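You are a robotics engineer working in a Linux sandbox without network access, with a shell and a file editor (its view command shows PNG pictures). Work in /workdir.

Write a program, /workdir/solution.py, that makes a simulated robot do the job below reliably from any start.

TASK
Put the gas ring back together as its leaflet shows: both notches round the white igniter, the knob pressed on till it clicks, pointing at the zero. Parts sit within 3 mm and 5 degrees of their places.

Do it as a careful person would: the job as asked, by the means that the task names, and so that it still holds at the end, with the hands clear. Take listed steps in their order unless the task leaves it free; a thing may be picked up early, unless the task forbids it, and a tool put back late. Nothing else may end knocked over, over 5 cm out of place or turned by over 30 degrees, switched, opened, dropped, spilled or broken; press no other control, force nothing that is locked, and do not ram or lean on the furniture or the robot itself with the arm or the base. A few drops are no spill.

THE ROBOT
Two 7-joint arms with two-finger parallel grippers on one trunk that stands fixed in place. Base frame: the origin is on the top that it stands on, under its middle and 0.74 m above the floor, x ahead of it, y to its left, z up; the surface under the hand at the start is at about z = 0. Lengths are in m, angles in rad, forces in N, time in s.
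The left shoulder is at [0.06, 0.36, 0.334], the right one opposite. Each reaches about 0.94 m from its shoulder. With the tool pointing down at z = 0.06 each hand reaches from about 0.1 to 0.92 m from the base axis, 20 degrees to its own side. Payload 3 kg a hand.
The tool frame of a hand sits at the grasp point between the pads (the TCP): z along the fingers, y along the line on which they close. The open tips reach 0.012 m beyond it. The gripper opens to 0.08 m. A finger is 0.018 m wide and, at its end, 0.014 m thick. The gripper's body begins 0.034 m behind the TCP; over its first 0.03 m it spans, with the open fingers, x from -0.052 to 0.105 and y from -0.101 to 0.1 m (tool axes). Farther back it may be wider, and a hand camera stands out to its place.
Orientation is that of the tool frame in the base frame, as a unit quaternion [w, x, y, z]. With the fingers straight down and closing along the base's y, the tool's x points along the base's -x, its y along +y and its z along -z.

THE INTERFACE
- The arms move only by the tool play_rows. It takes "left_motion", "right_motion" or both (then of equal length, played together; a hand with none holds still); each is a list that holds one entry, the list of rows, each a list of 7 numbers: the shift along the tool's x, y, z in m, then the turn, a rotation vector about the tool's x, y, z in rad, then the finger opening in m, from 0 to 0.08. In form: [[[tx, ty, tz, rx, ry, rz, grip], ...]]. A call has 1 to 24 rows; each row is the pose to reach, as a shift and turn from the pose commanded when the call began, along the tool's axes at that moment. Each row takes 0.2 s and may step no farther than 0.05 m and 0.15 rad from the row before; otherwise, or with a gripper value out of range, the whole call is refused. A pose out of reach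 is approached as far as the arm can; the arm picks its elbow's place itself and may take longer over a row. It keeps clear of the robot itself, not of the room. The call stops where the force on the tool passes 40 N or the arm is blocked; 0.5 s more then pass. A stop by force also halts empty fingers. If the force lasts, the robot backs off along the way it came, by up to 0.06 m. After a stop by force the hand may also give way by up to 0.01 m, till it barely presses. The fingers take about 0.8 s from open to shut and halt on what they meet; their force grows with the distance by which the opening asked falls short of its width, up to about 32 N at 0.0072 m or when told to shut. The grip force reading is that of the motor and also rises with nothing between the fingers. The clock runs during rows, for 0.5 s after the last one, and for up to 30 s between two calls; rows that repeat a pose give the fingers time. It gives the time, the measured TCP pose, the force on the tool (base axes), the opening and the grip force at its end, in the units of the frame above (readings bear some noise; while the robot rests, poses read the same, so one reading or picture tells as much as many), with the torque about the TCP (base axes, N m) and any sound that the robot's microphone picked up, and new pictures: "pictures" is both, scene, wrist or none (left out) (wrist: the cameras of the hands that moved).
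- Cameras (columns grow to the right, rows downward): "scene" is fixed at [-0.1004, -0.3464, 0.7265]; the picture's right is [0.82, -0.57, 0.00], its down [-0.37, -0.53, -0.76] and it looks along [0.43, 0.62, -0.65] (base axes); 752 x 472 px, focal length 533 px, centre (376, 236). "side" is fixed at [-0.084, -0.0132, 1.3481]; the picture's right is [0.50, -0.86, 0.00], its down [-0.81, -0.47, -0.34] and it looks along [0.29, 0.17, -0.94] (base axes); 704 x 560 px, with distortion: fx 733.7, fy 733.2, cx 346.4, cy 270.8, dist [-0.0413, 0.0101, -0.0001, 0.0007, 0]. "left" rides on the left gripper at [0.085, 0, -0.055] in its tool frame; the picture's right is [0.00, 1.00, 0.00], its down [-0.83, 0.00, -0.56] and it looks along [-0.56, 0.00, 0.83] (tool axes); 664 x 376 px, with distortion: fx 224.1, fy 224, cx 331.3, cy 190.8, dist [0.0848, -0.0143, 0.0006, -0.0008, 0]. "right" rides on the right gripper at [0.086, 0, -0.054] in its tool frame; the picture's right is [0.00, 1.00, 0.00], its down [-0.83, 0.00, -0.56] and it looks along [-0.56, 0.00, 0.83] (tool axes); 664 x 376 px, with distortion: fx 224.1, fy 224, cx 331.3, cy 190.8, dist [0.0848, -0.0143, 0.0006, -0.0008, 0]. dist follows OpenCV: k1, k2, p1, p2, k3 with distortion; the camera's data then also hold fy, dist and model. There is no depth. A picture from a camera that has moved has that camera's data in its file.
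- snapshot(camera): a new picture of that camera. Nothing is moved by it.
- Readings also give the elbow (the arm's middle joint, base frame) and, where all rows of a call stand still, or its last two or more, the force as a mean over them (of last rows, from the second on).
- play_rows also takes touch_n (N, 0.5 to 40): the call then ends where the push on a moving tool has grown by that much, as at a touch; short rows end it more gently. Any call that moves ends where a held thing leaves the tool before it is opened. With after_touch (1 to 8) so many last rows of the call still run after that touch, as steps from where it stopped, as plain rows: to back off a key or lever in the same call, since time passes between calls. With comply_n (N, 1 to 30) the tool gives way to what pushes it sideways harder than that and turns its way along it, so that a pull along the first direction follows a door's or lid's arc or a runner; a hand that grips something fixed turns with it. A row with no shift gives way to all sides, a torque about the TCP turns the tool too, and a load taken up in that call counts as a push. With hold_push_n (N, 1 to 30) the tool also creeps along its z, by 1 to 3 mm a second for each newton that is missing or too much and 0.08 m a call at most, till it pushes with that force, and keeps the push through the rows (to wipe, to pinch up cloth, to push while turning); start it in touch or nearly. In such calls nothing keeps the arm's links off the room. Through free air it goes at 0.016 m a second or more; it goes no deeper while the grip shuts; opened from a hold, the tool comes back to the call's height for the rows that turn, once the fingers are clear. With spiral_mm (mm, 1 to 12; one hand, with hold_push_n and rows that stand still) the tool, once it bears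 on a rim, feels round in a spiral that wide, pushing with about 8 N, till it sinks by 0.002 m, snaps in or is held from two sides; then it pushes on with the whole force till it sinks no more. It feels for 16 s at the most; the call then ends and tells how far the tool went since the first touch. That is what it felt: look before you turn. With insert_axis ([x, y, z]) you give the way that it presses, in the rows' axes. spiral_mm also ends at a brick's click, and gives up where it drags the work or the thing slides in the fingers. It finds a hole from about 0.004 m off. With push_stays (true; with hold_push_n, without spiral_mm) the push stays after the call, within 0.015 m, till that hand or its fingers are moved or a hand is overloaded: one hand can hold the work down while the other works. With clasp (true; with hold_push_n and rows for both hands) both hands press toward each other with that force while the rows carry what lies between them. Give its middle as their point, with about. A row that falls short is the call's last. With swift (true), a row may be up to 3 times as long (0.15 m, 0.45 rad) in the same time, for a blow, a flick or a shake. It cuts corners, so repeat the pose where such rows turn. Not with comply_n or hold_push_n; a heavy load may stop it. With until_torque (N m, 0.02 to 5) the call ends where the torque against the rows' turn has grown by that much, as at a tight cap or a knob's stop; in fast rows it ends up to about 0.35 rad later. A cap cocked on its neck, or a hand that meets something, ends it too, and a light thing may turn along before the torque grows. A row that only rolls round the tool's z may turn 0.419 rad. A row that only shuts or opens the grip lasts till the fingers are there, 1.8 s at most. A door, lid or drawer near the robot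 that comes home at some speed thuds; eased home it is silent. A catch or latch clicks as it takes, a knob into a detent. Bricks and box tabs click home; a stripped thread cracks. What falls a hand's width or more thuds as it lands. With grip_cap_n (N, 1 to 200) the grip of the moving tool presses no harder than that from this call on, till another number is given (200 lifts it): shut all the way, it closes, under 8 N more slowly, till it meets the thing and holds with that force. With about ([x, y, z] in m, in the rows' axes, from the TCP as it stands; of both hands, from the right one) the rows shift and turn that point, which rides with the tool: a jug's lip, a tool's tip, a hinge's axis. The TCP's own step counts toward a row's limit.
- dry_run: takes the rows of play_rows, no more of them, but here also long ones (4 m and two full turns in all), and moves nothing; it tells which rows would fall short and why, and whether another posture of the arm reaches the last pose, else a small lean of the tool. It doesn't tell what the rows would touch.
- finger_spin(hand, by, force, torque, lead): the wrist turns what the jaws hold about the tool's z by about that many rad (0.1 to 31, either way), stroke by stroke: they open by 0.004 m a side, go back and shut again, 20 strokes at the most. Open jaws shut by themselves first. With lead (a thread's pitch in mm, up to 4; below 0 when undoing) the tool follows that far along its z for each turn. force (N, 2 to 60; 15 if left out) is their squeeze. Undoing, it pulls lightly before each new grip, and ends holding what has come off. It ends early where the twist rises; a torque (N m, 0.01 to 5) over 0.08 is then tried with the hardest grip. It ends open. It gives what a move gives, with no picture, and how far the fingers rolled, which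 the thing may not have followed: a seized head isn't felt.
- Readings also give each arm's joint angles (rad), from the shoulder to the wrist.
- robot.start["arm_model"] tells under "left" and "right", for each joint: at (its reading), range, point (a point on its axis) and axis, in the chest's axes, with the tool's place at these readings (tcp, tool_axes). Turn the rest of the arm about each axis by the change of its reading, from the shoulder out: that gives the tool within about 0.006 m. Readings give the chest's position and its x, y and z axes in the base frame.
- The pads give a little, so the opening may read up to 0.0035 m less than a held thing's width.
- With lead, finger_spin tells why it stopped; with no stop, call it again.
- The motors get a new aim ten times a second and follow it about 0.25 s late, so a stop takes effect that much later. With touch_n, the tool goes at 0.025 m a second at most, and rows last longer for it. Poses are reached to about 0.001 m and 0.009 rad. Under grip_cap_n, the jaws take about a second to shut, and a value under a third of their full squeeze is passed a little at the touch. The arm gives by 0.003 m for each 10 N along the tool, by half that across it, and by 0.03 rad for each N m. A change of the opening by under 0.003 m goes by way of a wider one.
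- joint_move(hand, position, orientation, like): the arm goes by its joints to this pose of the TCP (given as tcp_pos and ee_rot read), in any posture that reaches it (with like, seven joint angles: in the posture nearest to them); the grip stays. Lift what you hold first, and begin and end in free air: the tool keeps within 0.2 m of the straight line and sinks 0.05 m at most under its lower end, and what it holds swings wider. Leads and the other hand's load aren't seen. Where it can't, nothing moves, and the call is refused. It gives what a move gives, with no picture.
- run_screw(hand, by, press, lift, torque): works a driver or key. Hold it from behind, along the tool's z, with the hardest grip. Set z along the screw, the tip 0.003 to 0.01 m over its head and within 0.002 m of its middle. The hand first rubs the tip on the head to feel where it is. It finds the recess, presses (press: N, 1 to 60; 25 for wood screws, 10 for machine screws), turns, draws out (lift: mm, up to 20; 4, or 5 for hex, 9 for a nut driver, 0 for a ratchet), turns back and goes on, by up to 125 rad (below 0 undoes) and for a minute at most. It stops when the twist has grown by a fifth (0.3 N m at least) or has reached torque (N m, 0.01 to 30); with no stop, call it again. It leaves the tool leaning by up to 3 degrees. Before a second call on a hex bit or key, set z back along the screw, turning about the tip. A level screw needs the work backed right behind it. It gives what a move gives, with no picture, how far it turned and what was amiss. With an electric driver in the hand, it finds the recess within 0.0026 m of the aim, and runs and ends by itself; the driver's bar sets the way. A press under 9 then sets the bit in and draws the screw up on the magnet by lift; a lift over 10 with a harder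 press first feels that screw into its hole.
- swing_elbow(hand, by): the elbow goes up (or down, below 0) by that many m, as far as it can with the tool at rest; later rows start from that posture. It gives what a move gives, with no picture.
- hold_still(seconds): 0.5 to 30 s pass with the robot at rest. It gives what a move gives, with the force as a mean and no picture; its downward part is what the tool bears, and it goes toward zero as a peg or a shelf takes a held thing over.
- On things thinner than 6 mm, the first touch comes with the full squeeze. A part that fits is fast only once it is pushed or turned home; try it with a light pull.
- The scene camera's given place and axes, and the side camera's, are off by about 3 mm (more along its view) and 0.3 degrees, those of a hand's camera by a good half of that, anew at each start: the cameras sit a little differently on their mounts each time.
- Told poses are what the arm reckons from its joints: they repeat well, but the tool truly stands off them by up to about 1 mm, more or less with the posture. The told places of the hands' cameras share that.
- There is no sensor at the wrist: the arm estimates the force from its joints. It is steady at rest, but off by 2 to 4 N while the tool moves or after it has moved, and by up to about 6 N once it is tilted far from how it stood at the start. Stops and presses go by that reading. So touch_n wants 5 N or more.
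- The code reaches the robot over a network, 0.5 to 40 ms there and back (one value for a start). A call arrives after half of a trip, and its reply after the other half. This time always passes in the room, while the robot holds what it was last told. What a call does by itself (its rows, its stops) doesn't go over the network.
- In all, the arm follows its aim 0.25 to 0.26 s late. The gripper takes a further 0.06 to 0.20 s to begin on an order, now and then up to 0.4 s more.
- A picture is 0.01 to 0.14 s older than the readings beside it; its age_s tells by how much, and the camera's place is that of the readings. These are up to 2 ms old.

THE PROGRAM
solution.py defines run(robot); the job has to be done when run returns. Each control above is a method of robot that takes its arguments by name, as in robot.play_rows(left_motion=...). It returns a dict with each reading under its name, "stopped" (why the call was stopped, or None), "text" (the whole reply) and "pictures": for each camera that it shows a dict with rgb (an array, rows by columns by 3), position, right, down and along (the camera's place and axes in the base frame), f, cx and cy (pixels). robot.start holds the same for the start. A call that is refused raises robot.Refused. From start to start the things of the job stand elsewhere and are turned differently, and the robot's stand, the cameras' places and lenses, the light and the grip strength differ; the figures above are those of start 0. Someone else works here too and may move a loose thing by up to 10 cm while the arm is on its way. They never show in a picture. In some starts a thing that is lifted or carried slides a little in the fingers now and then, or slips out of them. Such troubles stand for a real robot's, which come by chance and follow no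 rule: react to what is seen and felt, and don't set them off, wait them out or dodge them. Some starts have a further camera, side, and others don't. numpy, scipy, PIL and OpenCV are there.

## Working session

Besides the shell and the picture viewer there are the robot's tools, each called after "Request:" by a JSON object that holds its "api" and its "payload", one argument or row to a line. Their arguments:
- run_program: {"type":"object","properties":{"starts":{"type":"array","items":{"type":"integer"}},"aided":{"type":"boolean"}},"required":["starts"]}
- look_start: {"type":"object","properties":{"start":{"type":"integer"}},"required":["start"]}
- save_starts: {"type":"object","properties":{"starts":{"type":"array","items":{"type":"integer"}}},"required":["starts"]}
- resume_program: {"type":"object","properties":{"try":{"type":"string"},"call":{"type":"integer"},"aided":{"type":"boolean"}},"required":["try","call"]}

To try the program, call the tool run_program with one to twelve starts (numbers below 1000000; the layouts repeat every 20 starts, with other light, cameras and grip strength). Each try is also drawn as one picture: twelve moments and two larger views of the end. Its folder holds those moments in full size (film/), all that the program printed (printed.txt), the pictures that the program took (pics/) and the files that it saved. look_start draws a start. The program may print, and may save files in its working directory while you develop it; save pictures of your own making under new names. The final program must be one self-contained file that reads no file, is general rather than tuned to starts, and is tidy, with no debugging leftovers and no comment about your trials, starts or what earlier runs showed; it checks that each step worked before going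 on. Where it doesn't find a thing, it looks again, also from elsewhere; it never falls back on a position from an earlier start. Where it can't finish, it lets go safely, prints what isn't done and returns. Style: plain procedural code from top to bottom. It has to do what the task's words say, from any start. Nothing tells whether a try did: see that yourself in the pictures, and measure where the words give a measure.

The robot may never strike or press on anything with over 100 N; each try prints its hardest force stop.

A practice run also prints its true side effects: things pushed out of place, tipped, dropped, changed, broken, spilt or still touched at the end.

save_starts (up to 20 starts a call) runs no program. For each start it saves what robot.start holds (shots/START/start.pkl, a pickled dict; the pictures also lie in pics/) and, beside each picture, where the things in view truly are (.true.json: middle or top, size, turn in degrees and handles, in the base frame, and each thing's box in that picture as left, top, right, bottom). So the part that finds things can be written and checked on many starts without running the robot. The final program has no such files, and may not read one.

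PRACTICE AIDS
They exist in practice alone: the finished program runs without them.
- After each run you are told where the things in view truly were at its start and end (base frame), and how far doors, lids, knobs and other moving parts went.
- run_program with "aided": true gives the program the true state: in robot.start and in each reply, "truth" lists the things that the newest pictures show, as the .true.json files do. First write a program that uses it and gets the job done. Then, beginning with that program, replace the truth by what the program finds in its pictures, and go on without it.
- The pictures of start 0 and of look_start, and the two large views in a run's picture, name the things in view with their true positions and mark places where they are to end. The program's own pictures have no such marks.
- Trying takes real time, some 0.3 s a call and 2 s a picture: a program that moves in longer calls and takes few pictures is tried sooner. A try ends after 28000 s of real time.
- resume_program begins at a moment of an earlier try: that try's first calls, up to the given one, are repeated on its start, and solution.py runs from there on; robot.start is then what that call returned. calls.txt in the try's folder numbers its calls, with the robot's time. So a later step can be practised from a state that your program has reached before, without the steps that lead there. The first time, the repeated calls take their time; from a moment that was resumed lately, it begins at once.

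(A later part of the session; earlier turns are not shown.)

```bash
cd /workdir && cat src/d_job.py | head -420
```

```text
# ---------------------------------------------------------------- finding the things

FOUND, CERTAIN = 0.45, 0.7
TOPPLED = {'crown': ['upturned crown'], 'cap': ['upturned cap'],
           'knob': ['upturned knob', 'knob on edge']}
FLOORS = (0, 0.006, 0.02, 0.04, 0.06, 0.075, 0.09, 0.108)


def look_with_both(world, x, sides, z, pitch):
    paths = {hand: [frame(x, y, z, pitch=pitch * DEG) @ DOWN] for hand, y in zip(HANDS, sides)}
    move(world, paths)
    return [look(world, hand) for hand in HANDS]


def sweep_table(world):
    """Views of the whole table from both hands, in two rows along it."""
    middle = world['poses']['stove'][1, 3]
    views = []
    for x, z, pitch, order in ((0.48, 0.33, 15, 1), (0.32, 0.31, 34, -1)):
        for shift in (0, 0.12, 0.24)[::order]:
            sides = middle + 0.08 + shift, min(middle - 0.4, -0.02) + shift
            views += look_with_both(world, x, sides, z, pitch)
    return views


def survey(world):
    """Find the stove, set the cameras right by it, map the room and find the parts."""
    move(world, {hand: [frame(*world['tools'][hand][:2, 3], 0.36) @ DOWN] for hand in HANDS})
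    views = []
    for sides in ((0.32, -0.16), (0.6, 0.1), (0.0, -0.5)):
        views += look_with_both(world, 0.4, sides, 0.36, 30)
        stove, quality = detect('stove', views, (0.0, -0.7), (0.8, 0.8), {})
        if quality > FOUND:
            break
    else:
        return False
    world['poses']['stove'] = stove
    views += sweep_table(world)
    stove, _ = fit('stove', views, stove, STANDING, {}, calibrate=True)
    world['room'] = map_room(views, stove)
    middle = apply(stove, np.array([0, -0.03, 0.06]))
    close = [view for hand in HANDS for view in look_round(world, middle, 3, [hand])]
    stove, _ = fit('stove', views + close, stove, STANDING, {}, calibrate=True)
    world['poses']['stove'] = stove
    world['room'] = map_room(views, stove)
    low, high = (-0.05, stove[1, 3] - 0.6), (0.75, stove[1, 3] + 0.55)
    for name in ('support', 'pan', 'star', 'cap', 'crown', 'collar', 'knob'):
        pose, quality = detect(name, views, low, high, world['poses'])
        if quality > 0.3:
            world['poses'][name] = pose
    world['first poses'], world['first views'] = dict(world['poses']), views + close
    return True


def is_sunk(shape, pose, others):
    """Whether a thing at this pose would stick in the table or in another thing."""
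    points = apply(raised(pose, 3 * MM), SHAPES[shape]['edges'][:, :3])
    sunk = points[:, 2] < 0
    for other, place in others.items():
        sunk |= inside(SHAPES[other]['solids'], apply(inv(place), points))
    return sunk.mean() > 0.06


def is_in_the_open(world, shape, pose):
    """Whether a thing at this pose would lie in the mapped room and outside its obstacles."""
    middle = apply(pose, np.array([[0, 0, SHAPES[shape]['top'] / 2]]))
    return (abs(middle[0, 1] - world['poses']['stove'][1, 3]) < 0.6
            and overlaps(world['room'], middle)[0] < 0)


def is_borne(shape, pose, height_map):
    """Whether a thing at this pose touches the table or other things on all sides of its middle."""
    points = apply(pose, SHAPES[shape]['edges'][:, :3])
    touching = (points[:, 2] < 3 * MM) | (overlaps(height_map, points) > -3.5 * MM)
    x, y, _ = (points[touching] - points.mean(0)).T
    angles = np.sort(np.arctan2(y, x))
    return touching.any() and np.diff(angles, append=angles[0] + 2 * np.pi).max() < 230 * DEG


def novelty(world, name, shape, pose):
    """A factor that is small where the survey showed the same before the part was moved."""
    first = world['first poses'].get(name, pose)
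    if norm(first[:2, 3] - pose[:2, 3]) < 0.025:
        return 1.0
    _, quality = recognise(shape, world['first views'], pose, KNOWN, {})
    return min(1.0, 1.25 - quality)


def best_lean(shape, views, guess, others):
    """Fit a thing from a level guess and from that guess leaning to each side; returns the best."""
    face = frame(z=SHAPES[shape]['face'])
    leans = [frame(yaw=yaw * DEG, pitch=30 * DEG) @ frame(yaw=-yaw * DEG)
             for yaw in range(0, 360, 45)]
    fits = [fit(shape, views, guess @ face @ lean @ inv(face), LOOSE, others)
            for lean in [np.eye(4)] + leans]
    return max(fits, key=lambda pair: pair[1])[0]


def shows_bore(views, pose, others):
    """Whether the views show the hole in the otherwise plain underside of a knob at this pose."""
    rings = [arc_samples(radius * MM, 0.4 * MM, 0, 2 * np.pi, CREASE) for radius in (4, 7)]
    bore, face = (evidence('knob', views, ring, pose, others).mean() for ring in rings)
    return bore > face + 0.1


def judge_guess(world, name, shape, views, guess):
    """Fit one of a part's shapes, level on the table or leaning above it, as the guess has it.

    Returns the pose and how much speaks for it.
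    """
    others = world['poses']
    spread = LOOSE if guess[2, 3] else ROLLED if shape == 'knob on edge' else STANDING
    pose, quality = recognise(shape, views, guess, spread, others)
    if quality < 0.15:
        return pose, 0.0
    pose, quality = recognise(shape, views, pose, spread, others)
    if quality < 0.25 or is_sunk(shape, pose, others):
        return pose, 0.0
    if shape == 'knob on edge':
        _, by_pointer = recognise(name, views, pose @ ON_EDGE, FIRM, others)
        quality = max(by_pointer, 0.75 * quality * shows_bore(views, pose @ ON_EDGE, others))
    if shape == 'upturned knob':
        quality *= shows_bore(views, pose @ frame(z=22.4 * MM, pitch=np.pi), others)
    outline = SHAPES[shape]['outline'][:, :3]
    seen = sum(visible(view, pose, outline, others).mean() for view in views)
    quality *= min(1.0, seen / 1.7) * novelty(world, name, shape, pose)
    return pose, quality - 0.04 * (spread is LOOSE) - 0.04 * (shape != name)


def sightings(world, name, views, spot, reach):
    """How a part may lie within reach of a spot: level, toppled, or on or against something.

    Returns (quality, shape, pose), the best first.
    """
    height_map = obstacles(world, None, 5 * MM)
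    found = []
    for shape, floor in itertools.product([name] + TOPPLED.get(name, []), FLOORS if views else ()):
        points = SHAPES[shape]['edges'][:, :3]
        guesses = [guess for guess in likely_poses(shape, views, spot - reach, spot + reach, floor)
                   if is_in_the_open(world, shape, guess)]
        if floor:
            guesses = [guess for guess in guesses
                       if overlaps(height_map, apply(guess, points)).max() > -12 * MM][:3]
        if floor and shape == name:
            guesses = [best_lean(shape, views, guess, world['poses']) for guess in guesses]
        if shape == 'knob on edge':
            guesses += [guess @ frame(yaw=np.pi) for guess in guesses]
        for guess in guesses:
            pose, quality = judge_guess(world, name, shape, views, guess)
            if not floor or is_borne(shape, pose, height_map):
                found.append((quality, shape, pose))
        if shape == name and not floor and any(quality > CERTAIN for quality, _, _ in found):
            break
    return sorted(found, key=lambda sighting: -sighting[0])


def search(world, name):
    """Look for a part round where it was last seen, and then all along the table. Notes its pose
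    and returns the name of its shape as it lies, or None.
    """
    near, middle = world['last seen'][:2], world['poses']['stove'][1, 3]
    spots = [np.array([x, middle + y]) for y in (-0.25, 0.25, 0, -0.45, 0.45) for x in (0.22, 0.45)]
    checked = []
    for spot in [near] + sorted(spots, key=lambda spot: norm(spot - near)):
        views = look_round(world, (*spot, 0.02), 3, distances=(0.3, 0.38, 0.44))
        for quality, shape, pose in sightings(world, name, views, spot, 0.28):
            point = pose[:3, 3]
            if quality < CERTAIN or shape != name or point[2]:
                before = [score for score, other in checked if norm(point - other) < 0.03]
                if quality < max(before, default=0.18) + 0.07:
                    continue
                checked.append((quality, point))
                close = look_round(world, point, 3) + views
                found = sightings(world, name, close[:3], point[:2], SHAPES[name]['radius'] + 0.05)
                quality, shape, pose = found[0] if found else (0.0, shape, pose)
            if quality > FOUND:
                world['poses'][shape] = pose
                return shape
    return None


def sight_stove(world, views):
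    """Set the stove, and what is on it, where these close views show it."""
    others = others_than(world, 'stove')
    pose, quality = fit('stove', views, world['first poses']['stove'], KNOWN, others)
    if quality > 0.35:
        change = pose @ inv(world['poses']['stove'])
        for thing in ['stove'] + world['done']:
            world['poses'][thing] = change @ world['poses'][thing]
    return quality > 0.35


def find_stove_again(world):
    """Look at the stove from farther away, and follow it if it has been moved."""
    middle = world['poses']['stove'][:3, 3]
    views = look_round(world, middle, 3, distances=(0.36, 0.42))
    if views:
        pose, quality = detect('stove', views, middle[:2] - 0.35, middle[:2] + 0.35, {})
        moved = quality > FOUND and abs(shift_between('stove', world['poses']['stove'], pose)).max()
        if moved > 2.5 * MM:
            world['first poses']['stove'] = pose
            sight_stove(world, views)


# ---------------------------------------------------------------- planning

# The leaflet's steps, in mm. seat: the part's place on the stove (y, z). entry: how far above
# it the part first comes near something. drop: how far above its seat it may be let go, already
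# guided, where the hand has no room to go lower.
STEPS = {
    'pan': dict(seat=(0, 58), entry=25, drop=0),
    'crown': dict(seat=(0, 64.1), entry=10, drop=0),
    'cap': dict(seat=(0, 79.1), entry=7.5, drop=6),
    'support': dict(seat=(0, 58), entry=6, drop=0),
    'star': dict(seat=(0, 100.1), entry=8.5, drop=0),
    'collar': dict(seat=(-119, 58.3), entry=7, drop=18),
    'knob': dict(seat=(-119, 66.4), entry=14, drop=0),
}

# Where the fingers may hold each part: the hand's turns in degrees; in mm the spots ahead of and
# beside the part's middle, the fingertips' height and the part's width; the cost of such a grip.
# A grip askew serves to turn a knob that has rolled against something square to the fingers.
ALL_ROUND, SQUARE, DIAGONAL = range(0, 360, 15), range(0, 360, 90), range(45, 360, 90)
ASKEW = [turn for turn in ALL_ROUND if turn not in SQUARE]
MIDDLE = ((0, 0),)
GRIPS = {
    'pan': [(ALL_ROUND, ((0, 61.2), (0, -61.2)), 4.4, 2.5, 0)],
    'crown': [(ALL_ROUND, MIDDLE, 6, 57, 0)],
    'cap': [(ALL_ROUND, MIDDLE, 4, 57.5, 0)],
    'support': [(SQUARE, ((44.5, 0), (-44.5, 0)), 33, 6, 0)],
    'between arms': [(SQUARE, MIDDLE, 38.5, 41.7, 0)],
    'star': [(DIAGONAL, MIDDLE, 2, 48, 0), (SQUARE, ((36, 0), (-36, 0)), 2, 13.5, 5)],
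    'collar': [(ALL_ROUND, MIDDLE, 1.4, 39.5, 0)],
    'knob': [(ALL_ROUND, MIDDLE, 4.5, 35.5, 0), (ALL_ROUND, MIDDLE, 11, 35.5, 3)],
    'upturned crown': [(ALL_ROUND, MIDDLE, 2, 57, 0)],
    'upturned cap': [(ALL_ROUND, MIDDLE, 0.8, 57.5, 0)],
    'upturned knob': [(ALL_ROUND, MIDDLE, 5, 35.5, 0)],
    'knob on edge': [((0, 180), MIDDLE, 9, 35.5, 0), ((0, 180), ((4, 0), (-4, 0)), 9, 35.5, 4),
                     ((90, 270), MIDDLE, 9, 22, 4), (ASKEW, MIDDLE, 9, 42, 30)],
    'hook': [(range(0, 360, 5), ((2, 47), (2, -47)), 6, 62, 0)],
}
# A toppled part is let go at this pitch in degrees and height in mm, and falls toward upright.
TIPPING = {'upturned crown': (105, 23), 'upturned cap': (98, 16), 'upturned knob': (69, 1),
           'knob on edge': (-56, 0)}
MARKED = ('pan', 'crown', 'knob', 'knob on edge')
LOPSIDED = ('pan', 'support', 'star')
PITCHES = (0, 7, 14, 21, 28, 36, 43, -7, -14, -20, -26)
PICK_SLACK, RELEASE_SLACK = 18 * MM, 12 * MM
HOVER, LIFT = 0.06, 0.04
AWKWARD = 12


def seat_of(world, name):
    """Where a part is to end. The star goes where the support really sits."""
    y, z = np.array(STEPS[name]['seat']) * MM
    if name == 'star':
        return world['poses']['support'] @ frame(z=z - STEPS['support']['seat'][1] * MM)
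    return world['poses']['stove'] @ frame(0, y, z)


@functools.lru_cache
def grasps(grip):
    """The ways to hold a part, with the tool's pose in the part's frame. Grasps of one kind
    can't be told apart, since the part is symmetric.
    """
    found = []
    for turns, spots, tip, width, cost in GRIPS[grip]:
        for turn, spot, pitch in itertools.product(turns, spots, PITCHES):
            lean = np.sin(pitch * DEG)
            height = tip + (9 - 8 * abs(lean)) * abs(lean)
            tips = frame(yaw=turn * DEG) @ frame(*np.array([*spot, height]) * MM, 0, pitch * DEG)
            found.append({'tool': tips @ DOWN @ frame(8 * MM * lean, 0, -12 * MM),
                          'kind': (pitch, spot, tip, turn if grip in MARKED else None),
                          'width': width * MM, 'opens': -1 if grip == 'between arms' else 1,
                          'cost': cost / 2 + max(pitch / 20, -pitch / 10)})
    return found


def rate_grasps(world, name, pose, seated=False, grip=None):
    """Each hand's usable grasps of a part at this pose, as {(hand, kind): [(cost, grasp)]}."""
    maps = [obstacles(world, name, margin * MM) for margin in (0, 2.5, 7.5, 17.5)]
    slack, leeway = (RELEASE_SLACK, STEPS[name]['drop'] * MM) if seated else (PICK_SLACK, 0)
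    rated = {}
    for grasp in grasps(grip or world['grips'].get(name, name)):
        tool = pose @ grasp['tool']
        points = hand_points(grasp['width'], grasp['width'] + grasp['opens'] * slack)
        cloud, upper = apply(tool, points), points[:, 2] < -0.01
        if cloud[upper, 2].min() < 3 * MM or overlaps(maps[0], cloud).max() > leeway:
            continue
        close, near, far = (overlaps(height_map, cloud) for height_map in maps[1:])
        drop = np.clip(close.max(), 0, leeway)
        cost = (grasp['cost'] + 300 * drop + 10 * (close.max() > drop)
                + 3 * ((near + 3 * MM * upper).max() > drop)
                + ((far + 8 * MM * upper).max() > drop))
        if seated:
            # The camera has to see the seat past the pan support, and the marks on the part.
            cost += 6 * tool[:2, 0] @ (world['poses']['stove'][:2, 3] - pose[:2, 3])
            cost += 15 * (name in MARKED and grasp['kind'][0] < -10)
        for hand in HANDS:
            gap = pillar_gap(cloud, hand)
            total = cost + reach_cost(hand, tool) + 300 * max(0, 0.01 - gap)
            total += 5 * count_near(world['mishaps'], hand, tool, 0.35)
            total += 10 * forearm_meets(maps[3], hand, tool)
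            if total < np.inf and gap > -0.025:
                rated.setdefault((hand, grasp['kind']), []).append((total, grasp))
    return rated


def count_near(marked, hand, tool, angle):
    """How many of the marked (hand, tool pose) pairs differ from this one by under that angle."""
    return sum(hand == other and norm(step_between(pose, tool) * [8, 8, 8, 1, 1, 1]) < angle
               for other, pose in marked)


def make_plan(name, hand, grasp, aim, target, turn, cost):
    """A plan for one move of a part. turn is that of the symmetric part on its target."""
    return {'name': name, 'hand': hand, 'grasp': grasp['tool'], 'width': grasp['width'],
            'opens': grasp['opens'], 'aim': aim, 'target': target, 'turn': turn, 'cost': cost}


def pair_grasps(name, picks, places, aim, target, extra=0.0):
    """Plans with grasps that serve both ends, the cheapest first."""
    plans = [make_plan(name, hand, grasp, aim, target, final['tool'] @ inv(grasp['tool']),
                       first + second + extra)
             for (hand, kind), choices in picks.items() for first, grasp in choices
             for second, final in places.get((hand, kind), [])]
    return sorted(plans, key=lambda plan: plan['cost'])


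def free_spots(world, name):
    """Poses for laying a part down: just beside where it is, or where a larger one lay."""
    shape = SHAPES[name]
    spots = [pose[:2, 3] for other, pose in world['first poses'].items()
             if other in world['done'] + [name] and SHAPES[other]['radius'] >= shape['radius']]
    spots += [world['poses'][name][:2, 3] + 0.035 * np.array([np.cos(a), np.sin(a)])
              for a in np.arange(0, 360, 45) * DEG]
    poses = [frame(*spot, 0, yaw) for spot in spots
             if name not in ('cap', 'collar') or norm(spot - world['poses'][name][:2, 3]) > 0.02
             for yaw in np.arange(0, max(shape['symmetry'] - DEG, DEG), 45 * DEG)]
    height_map = obstacles(world, name, 10 * MM)
    return [pose for pose in poses if overlaps(height_map, apply(pose, shape['cover'])).max() < -0.5
            and pillar_gap(apply(pose, shape['cover']), None) > 0.01]


def least_cost(rated):
    return min((cost for choices in rated.values() for cost, _ in choices), default=np.inf)


def detours(world, name, picks, places):
    """Plans that lay a part down where it can be taken with a better grasp or the other hand."""
    good_enough = least_cost(picks) + least_cost(places) + 6
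    plans = []
    for spot in free_spots(world, name):
        if good_enough == np.inf or sum(plan['cost'] < good_enough for plan in plans) > 2:
            break
        there = rate_grasps(world, name, spot)
        for onward in pair_grasps(name, there, places, 'seat', None)[:1]:
            plans += pair_grasps(name, picks, there, 'table', spot, onward['cost'] + 2)
    return plans


def loaded_routes(world, plan, held, start, end):
    """Low routes for the hand with the part held at this pose in the tool frame."""
    part = apply(held, SHAPES[plan['name']]['edges'][:, :3])
    return routes(plan['hand'], start, end, np.vstack([hand_points(plan['width']), part]),
                  obstacles(world, plan['name'], 10 * MM), slopes=(1,))


def first_workable(world, name, plans):
    """The cheapest of the plans that the arm can follow from here to the end."""
    height_map = obstacles(world, name, 10 * MM)
    failed = []
    for plan in sorted(plans, key=lambda plan: plan['cost']):
        hand, grasp = plan['hand'], plan['grasp']
        start, end = world['poses'][name] @ grasp, plan['target'] @ plan['turn'] @ grasp
        if count_near(failed, hand, start, 0.13) or count_near(failed, hand, end, 0.13):
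            continue
        make_way(world, hand, [start, end])
        path = empty_route(world, hand, raised(start, HOVER), height_map)
        if not can_follow(world, hand, path + [start]):
            failed.append((hand, start))
            continue
        onward = loaded_routes(world, plan, inv(grasp), raised(start, LIFT), raised(end, HOVER))
        if can_follow(world, hand, path + next(onward) + [end]):
            return plan
        failed.append((hand, end))
    return None


def within_reach(world, name, rated, pose):
    """Of each hand's best grasps at this pose, those that the robot says it can get to."""
    height_map = obstacles(world, name, 10 * MM)
    kept = {}
    for hand in HANDS:
        choices = [(cost, key, grasp) for key in rated if key[0] == hand
                   for cost, grasp in rated[key]]
        for cost, key, grasp in sorted(choices, key=lambda choice: choice[0])[:35]:
            tool = pose @ grasp['tool']
            make_way(world, hand, [tool])
            path = empty_route(world, hand, raised(tool, 0.09), height_map)
            if can_follow(world, hand, path + [tool]):
                kept.setdefault(key, []).append((cost, grasp))
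    return kept


def plan_drag(world, name):
    """A plan to hook a fingertip into a ring that lies too tight to be gripped."""
    pose = world['poses'][name]
    plans = [make_plan(name, hand, grasp, 'drag', pose, np.eye(4), cost - kind[0] / 10)
             for (hand, kind), choices in rate_grasps(world, name, pose, grip='hook').items()
             for cost, grasp in choices if kind[0] > 10]
    return first_workable(world, name, plans)


def plan_step(world, name):
    """A plan that takes a part to its seat or, where that is awkward, to a better place first."""
    seat = seat_of(world, name)
    picks = rate_grasps(world, name, world['poses'][name])
    places = rate_grasps(world, name, seat, seated=True)
    plans = pair_grasps(name, picks, places, 'seat', seat)
```

```bash
cd /workdir && cat src/d_job.py | tail -n +421
```

```text
    plan = first_workable(world, name, [plan for plan in plans if plan['cost'] < AWKWARD])
    if plan is None:
        places = within_reach(world, name, places, seat)
        plans = pair_grasps(name, picks, places, 'seat', seat) + detours(world, name, picks, places)
        plan = first_workable(world, name, plans)
    if plan is None and name in ('crown', 'collar'):
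        plan = plan_drag(world, name)
    return plan


def plan_turn_over(world, shape):
    """A plan that tips a toppled part toward upright or first lays it where that can be done."""
    picks = rate_grasps(world, shape, world['poses'][shape])
    pitch, height = TIPPING[shape]
    tipped = frame(pitch=pitch * DEG)
    tipped[2, 3] = height * MM - apply(tipped, SHAPES[shape]['edges'][:, :3])[:, 2].min()
    spots = [spot for spot in free_spots(world, shape) if spot[0, 0] == 1]
    plans, onward = [], {}
    for spot, yaw in itertools.product(spots[:3], range(0, 360, 20)):
        target = spot @ frame(yaw=yaw * DEG) @ tipped
        places = rate_grasps(world, shape, target)
        plans += pair_grasps(shape, picks, places, 'table', target)
        onward.update(places)
    return (first_workable(world, shape, plans)
            or first_workable(world, shape, detours(world, shape, picks, onward)))


# ---------------------------------------------------------------- picking and placing

# Where a part that doesn't go in is tried next, in mm along and across the camera's view.
NUDGES = ((0, 0), (0, 0), (1, 0), (-1, 0), (0, 1), (0, -1))
ATTEMPTS = 12


def is_holding(world, plan):
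    width = world['reply'][plan['hand'] + '_width']
    return world['holding'] and abs(width - plan['width']) < 5 * MM


def close_in(world, plan):
    """Bring the open fingers round a part in stages, looking at each. Returns the part's pose,
    or None if it isn't where it was thought to be or the hand met something.
    """
    name, hand, grasp = plan['name'], plan['hand'], plan['grasp']
    planned = guess = world['poses'][name]
    others = others_than(world, name)
    # On top of other things, their edges are easily taken for a notch.
    clear_lead = 2 if planned[2, 3] > 0.02 else 0.3
    world['openings'][hand] = min(OPEN, plan['width'] + plan['opens'] * PICK_SLACK)
    views = []
    if travel(world, hand, raised(planned @ grasp, HOVER)):
        for height in (0.028, 0.0, None):
            views.append(look(world, hand))
            pose, quality = fit(name, views[-1:], guess, LYING, others)
            turned, lead = turn_to_marks(name, views, pose, others)
            change = step_between(guess, turned if lead > clear_lead else pose)
            guess = guess @ pose_of_step(change * [1, 1, 0, 0, 0, 1])
            pose, _ = fit(name, views, guess, LYING, others)
            if quality < 0.35 or abs(shift_between(name, planned, pose)).max() > 0.012:
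                break
            if height is None:
                return pose
            ease(world, hand, raised(pose @ grasp, height))
            if world['tools'][hand][2, 3] > (pose @ grasp)[2, 3] + height + 2.5 * MM:
                break
        move(world, {hand: [views[0]['tool']]}, stride=0.012)
    world['mishaps'].append((hand, planned @ grasp))
    return None


def drag(world, plan):
    """Draw a ring toward the middle of the hand by closing the finger that is hooked into it."""
    hand = plan['hand']
    if close_in(world, plan) is not None:
        ease(world, hand, raised(world['tools'][hand], -3 * MM), stride=0.7 * MM)
        for opening in (0.06, 0.04, 0.02, 0.012):
            set_fingers(world, hand, opening)
        rise(world, hand, HOVER)


def let_go(world, hand):
    """Take the fingers off the part and draw back; returns two views from the way up."""
    slack = -RELEASE_SLACK if world['openings'][hand] else RELEASE_SLACK
    set_fingers(world, hand, world['reply'][hand + '_width'] + slack)
    world['holding'], world['last seen'] = None, world['tools'][hand][:3, 3]
    views = []
    for height in (0.035, 0.05):
        rise(world, hand, height)
        world['openings'][hand] = OPEN
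        views.append(look(world, hand))
    return views


def set_down(world, hand, depth=0.3):
    """Lower what the hand holds by touch onto whatever is under it, and let go."""
    tool = world['tools'][hand]
    ease(world, hand, raised(tool, -min(depth, tool[2, 3] - 0.014)), stride=2.5 * MM)
    let_go(world, hand)


def sight_load(world, plan, view, widest_turn=25 * DEG):
    """See how the part now sits in the fingers; tells whether it is still well held."""
    name, gripped = plan['name'], plan['gripped']
    others, guess = others_than(world, name), view['tool'] @ gripped
    steady, steady_quality = fit(name, [view], guess, FIRM, others, inv(gripped))
    spread = DROOPING if name == 'pan' else SLID
    slid, slid_quality = recognise(name, [view], guess, spread, others, inv(gripped))
    turned = name in MARKED and abs(step_between(steady, slid)[5]) > 4 * DEG
    has_slid = slid_quality > steady_quality + (0 if turned else 0.07)
    held = inv(view['tool']) @ (slid if has_slid else steady)
    slide = step_between(plan['grasp'], inv(held))
    if (not is_holding(world, plan) or max(slid_quality, steady_quality) < 0.25
            or norm(slide[:3]) > 12 * MM or norm(slide[3:]) > widest_turn):
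        return False
    plan['held'], plan['gripped'] = held, held if has_slid else gripped
    view['load'] = {name: view['tool'] @ held}
    return True


def pick(world, plan):
    """Grip and lift a part, and note its pose in the tool frame as plan['held']; tells whether
    that worked. Round parts are held gently, so that they can't be squeezed out, and the heavy
    support is set down again if it sags.
    """
    name, hand = plan['name'], plan['hand']
    pose = close_in(world, plan)
    if pose is None:
        return False
    set_fingers(world, hand, 0 if plan['opens'] > 0 else plan['width'] + 8 * MM,
                FULL_SQUEEZE if name in LOPSIDED else GENTLE_SQUEEZE)
    world['holding'], world['heard'] = hand, ''
    view = look(world, hand)
    pose, quality = fit(name, [view], pose, GRIPPED, others_than(world, name),
                        inv(pose) @ view['tool'])
    plan['held'] = plan['gripped'] = inv(view['tool']) @ pose
    if not is_holding(world, plan) or quality < 0.3:
        world['mishaps'].append((hand, view['tool']))
        let_go(world, hand)
        return False
    widest_turn = (4 if name == 'support' and plan['opens'] > 0 else 25) * DEG
    if rise(world, hand, LIFT) and sight_load(world, plan, look(world, hand), widest_turn):
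        return True
    if world['holding']:
        set_down(world, hand, world['tools'][hand][2, 3] - view['tool'][2, 3])
    return False


def carry(world, plan, pose):
    """Take the lifted part to this pose; tells whether it arrived in the fingers."""
    hand, held = plan['hand'], plan['held']
    for path in loaded_routes(world, plan, held, world['tools'][hand], pose @ inv(held)):
        if can_follow(world, hand, path):
            return follow(world, hand, path, 0.03) and is_holding(world, plan)
    return False


def watch(world, plan, views):
    """Add a view of the held part over the stove to the list; tells whether both were seen."""
    views.append(look(world, plan['hand']))
    recent = views[:2] + views[2:][-2:]
    world['poses'].pop(plan['name'], None)
    if not sight_load(world, plan, views[-1]) or not sight_stove(world, recent):
        return False
    if plan['name'] == 'star':
        world['poses']['support'], _ = fit('support', recent, seat_of(world, 'support'), KNOWN,
                                           others_than(world, 'support'))
    world['poses'].update(views[-1]['load'])
    return True


def goal_of(world, plan):
    return seat_of(world, plan['name']) @ plan['turn']


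def release_height(world, plan):
    """How far above its seat the part is when the hand has no more room to go down."""
    points = hand_points(plan['width'], plan['width'] + plan['opens'] * RELEASE_SLACK)
    cloud = apply(goal_of(world, plan) @ inv(plan['held']), points)
    depth = overlaps(obstacles(world, plan['name'], 2.5 * MM), cloud).max()
    return np.clip(depth, 0, STEPS[plan['name']]['drop'] * MM)


def line_up(world, plan, views, heights):
    """Bring the held part to these heights in mm over where it enters its seat, correcting by
    sight, and stay at the last till it is well over it. Tells whether it was seen all the way.
    """
    name = plan['name']
    for height in heights + heights[-1:] * 3:
        lift = max(STEPS[name]['entry'] * MM, release_height(world, plan)) + height * MM
        ease(world, plan['hand'], raised(goal_of(world, plan), lift) @ inv(plan['held']))
        if not watch(world, plan, views):
            return False
        miss = shift_between(name, raised(goal_of(world, plan), lift), world['poses'][name])
        if height == heights[-1] and abs(miss).max() < 1.2 * MM:
            break
    return True


def has_clicked(world):
    return world['heard'].rfind('snap') > world['heard'].rfind('pop')


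def press_knob(world, hand):
    """Press the knob on, a little harder each time; tells whether it clicked."""
    for _ in range(3):
        if not has_clicked(world):
            ease(world, hand, raised(world['tools'][hand], -3 * MM), stride=0.6 * MM)
    return has_clicked(world)


def lower(world, plan, nudge):
    """Lower the lined-up part by touch; tells whether it is home."""
    name, hand, held = plan['name'], plan['hand'], plan['held']
    goal, stop = goal_of(world, plan), release_height(world, plan)
    tool = goal @ inv(held)
    tool[:2, 3] += tool[:2, :2] @ nudge * MM
    heights = [max(stop, STEPS[name]['entry'] * MM) + 1.5 * MM]
    heights += [(stop or -0.5 * MM) + rest * MM for rest in (1.5, 1, 0.5, 0)]
    set_fingers(world, hand, world['openings'][hand])
    move(world, {hand: [raised(tool, height) for height in heights]}, stride=2 * MM, touch_n=8)
    view = look(world, hand)
    pose, quality = fit(name, [view], view['tool'] @ held, SEATED, others_than(world, name))
    gap = shift_between(name, goal, pose)[:, 2].max() - stop
    if name == 'knob':
        return gap < 7 * MM and press_knob(world, hand)
    return quality > 0.25 and gap < 3.2 * MM


def place(world, plan):
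    """Take the held part to its seat; tells whether it got home."""
    views = []
    over = raised(goal_of(world, plan), STEPS[plan['name']]['entry'] * MM + LIFT)
    if not carry(world, plan, over) or not watch(world, plan, views):
        return False
    for attempt, nudge in enumerate(NUDGES):
        if not line_up(world, plan, views, (8, 3) if attempt else (20, 10, 5, 3)):
            return False
        if lower(world, plan, nudge):
            return True
        rise(world, plan['hand'], 8 * MM)
    return False


def lay_down(world, plan, pose):
    """Put the lifted part down at this pose; tells whether it got there."""
    hand = plan['hand']
    if not carry(world, plan, raised(pose, LIFT)):
        return False
    sight_load(world, plan, look(world, hand))
    if ease(world, hand, raised(pose, 3 * MM) @ inv(plan['held'])):
        ease(world, hand, raised(pose, -0.5 * MM) @ inv(plan['held']), stride=0.7 * MM)
    let_go(world, hand)
    return True


def is_home(world, name):
    miss = step_between(seat_of(world, name), world['poses'][name])
    miss[5] = wrapped(miss[5], SHAPES[name]['symmetry'] or DEG)
    return norm(miss[:3]) < 2.6 * MM and norm(miss[3:]) < 3 * DEG


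def is_seated(world, name, views):
    """Whether these views show the part on its seat."""
    if not views:
        return False
    world['poses'][name] = seat_of(world, name)
    sight_stove(world, views)
    others = others_than(world, name)
    locate = recognise if name == 'knob' else fit
    pose, quality = locate(name, views, seat_of(world, name), SEATED, others)
    if name == 'pan':
        turned, lead = turn_to_marks(name, views, pose, others)
        pose = turned if lead > 1 else pose
    world['poses'][name] = pose
    if name == 'knob':
        return quality > 0.33 and is_home(world, name) and has_clicked(world)
    return quality > FOUND and is_home(world, name)


def carry_out(world, plan):
    """Do what the plan says; tells whether the part is on its seat after it."""
    name, hand = plan['name'], plan['hand']
    origin, target = world['poses'][name], plan['target'] @ plan['turn']
    if plan['aim'] == 'drag':
        drag(world, plan)
    elif not pick(world, plan):
        return False
    elif plan['aim'] == 'table':
        lay_down(world, plan, target)
    elif place(world, plan):
        views = let_go(world, hand)
        if name == 'pan':
            # From where the hand is, the burner may hide the notch.
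            views += look_round(world, target[:3, 3], 3, distances=(0.18, 0.22, 0.28))
        return (is_seated(world, name, views)
                or is_seated(world, name, look_round(world, target[:3, 3], 3)))
    if is_holding(world, plan):
        world['mishaps'].append((hand, target @ plan['grasp']))
        if not (rise(world, hand, LIFT) and lay_down(world, plan, origin)) and world['holding']:
            set_down(world, hand)
        world['poses'][name] = origin
        find_stove_again(world)
    return False


def fit_part(world, name):
    """Do one step of the leaflet, trying again where it goes wrong; tells whether it is done.

    Every other try holds the support at its middle, with the fingers spread between two arms.
    """
    world['mishaps'], world['last seen'] = [], world['poses']['stove'][:3, 3]
    for attempt in range(ATTEMPTS):
        world['grips'] = {'support': 'between arms'} if attempt % 2 else {}
        shape = name if name in world['poses'] else search(world, name)
        if shape is None:
            return False
        if shape == name != 'knob' and is_home(world, name):
            return True
        world['last seen'] = world['poses'][shape][:3, 3]
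        plan = plan_step(world, name) if shape == name else plan_turn_over(world, shape)
        if plan and carry_out(world, plan):
            return True
        world['poses'].pop(shape, None)
    return False


def assemble(world):
    if survey(world):
        for name in STEPS:
            if not fit_part(world, name):
                break
            world['done'].append(name)


def run(robot):
    world = {'robot': robot, 'reply': robot.start, 'heard': '', 'holding': None,
             'poses': {}, 'done': [], 'openings': dict.fromkeys(HANDS, OPEN),
             'tools': {hand: measured_tool(robot.start, hand) for hand in HANDS},
             'mounts': dict.fromkeys(HANDS, CAMERA_MOUNT)}
    try:
        assemble(world)
    except robot.Refused as refusal:
        print('The robot refused a move:', refusal)
    for hand in sorted(HANDS, key=lambda hand: world['tools'][hand][2, 3]):
        if world['holding'] == hand:
            set_down(world, hand)
        if 'room' in world:
            park(world, hand)
    missing = [name for name in STEPS if name not in world['done']]
    print('Not fitted: ' + ', '.join(missing) if missing else 'The gas ring is back together.')
```

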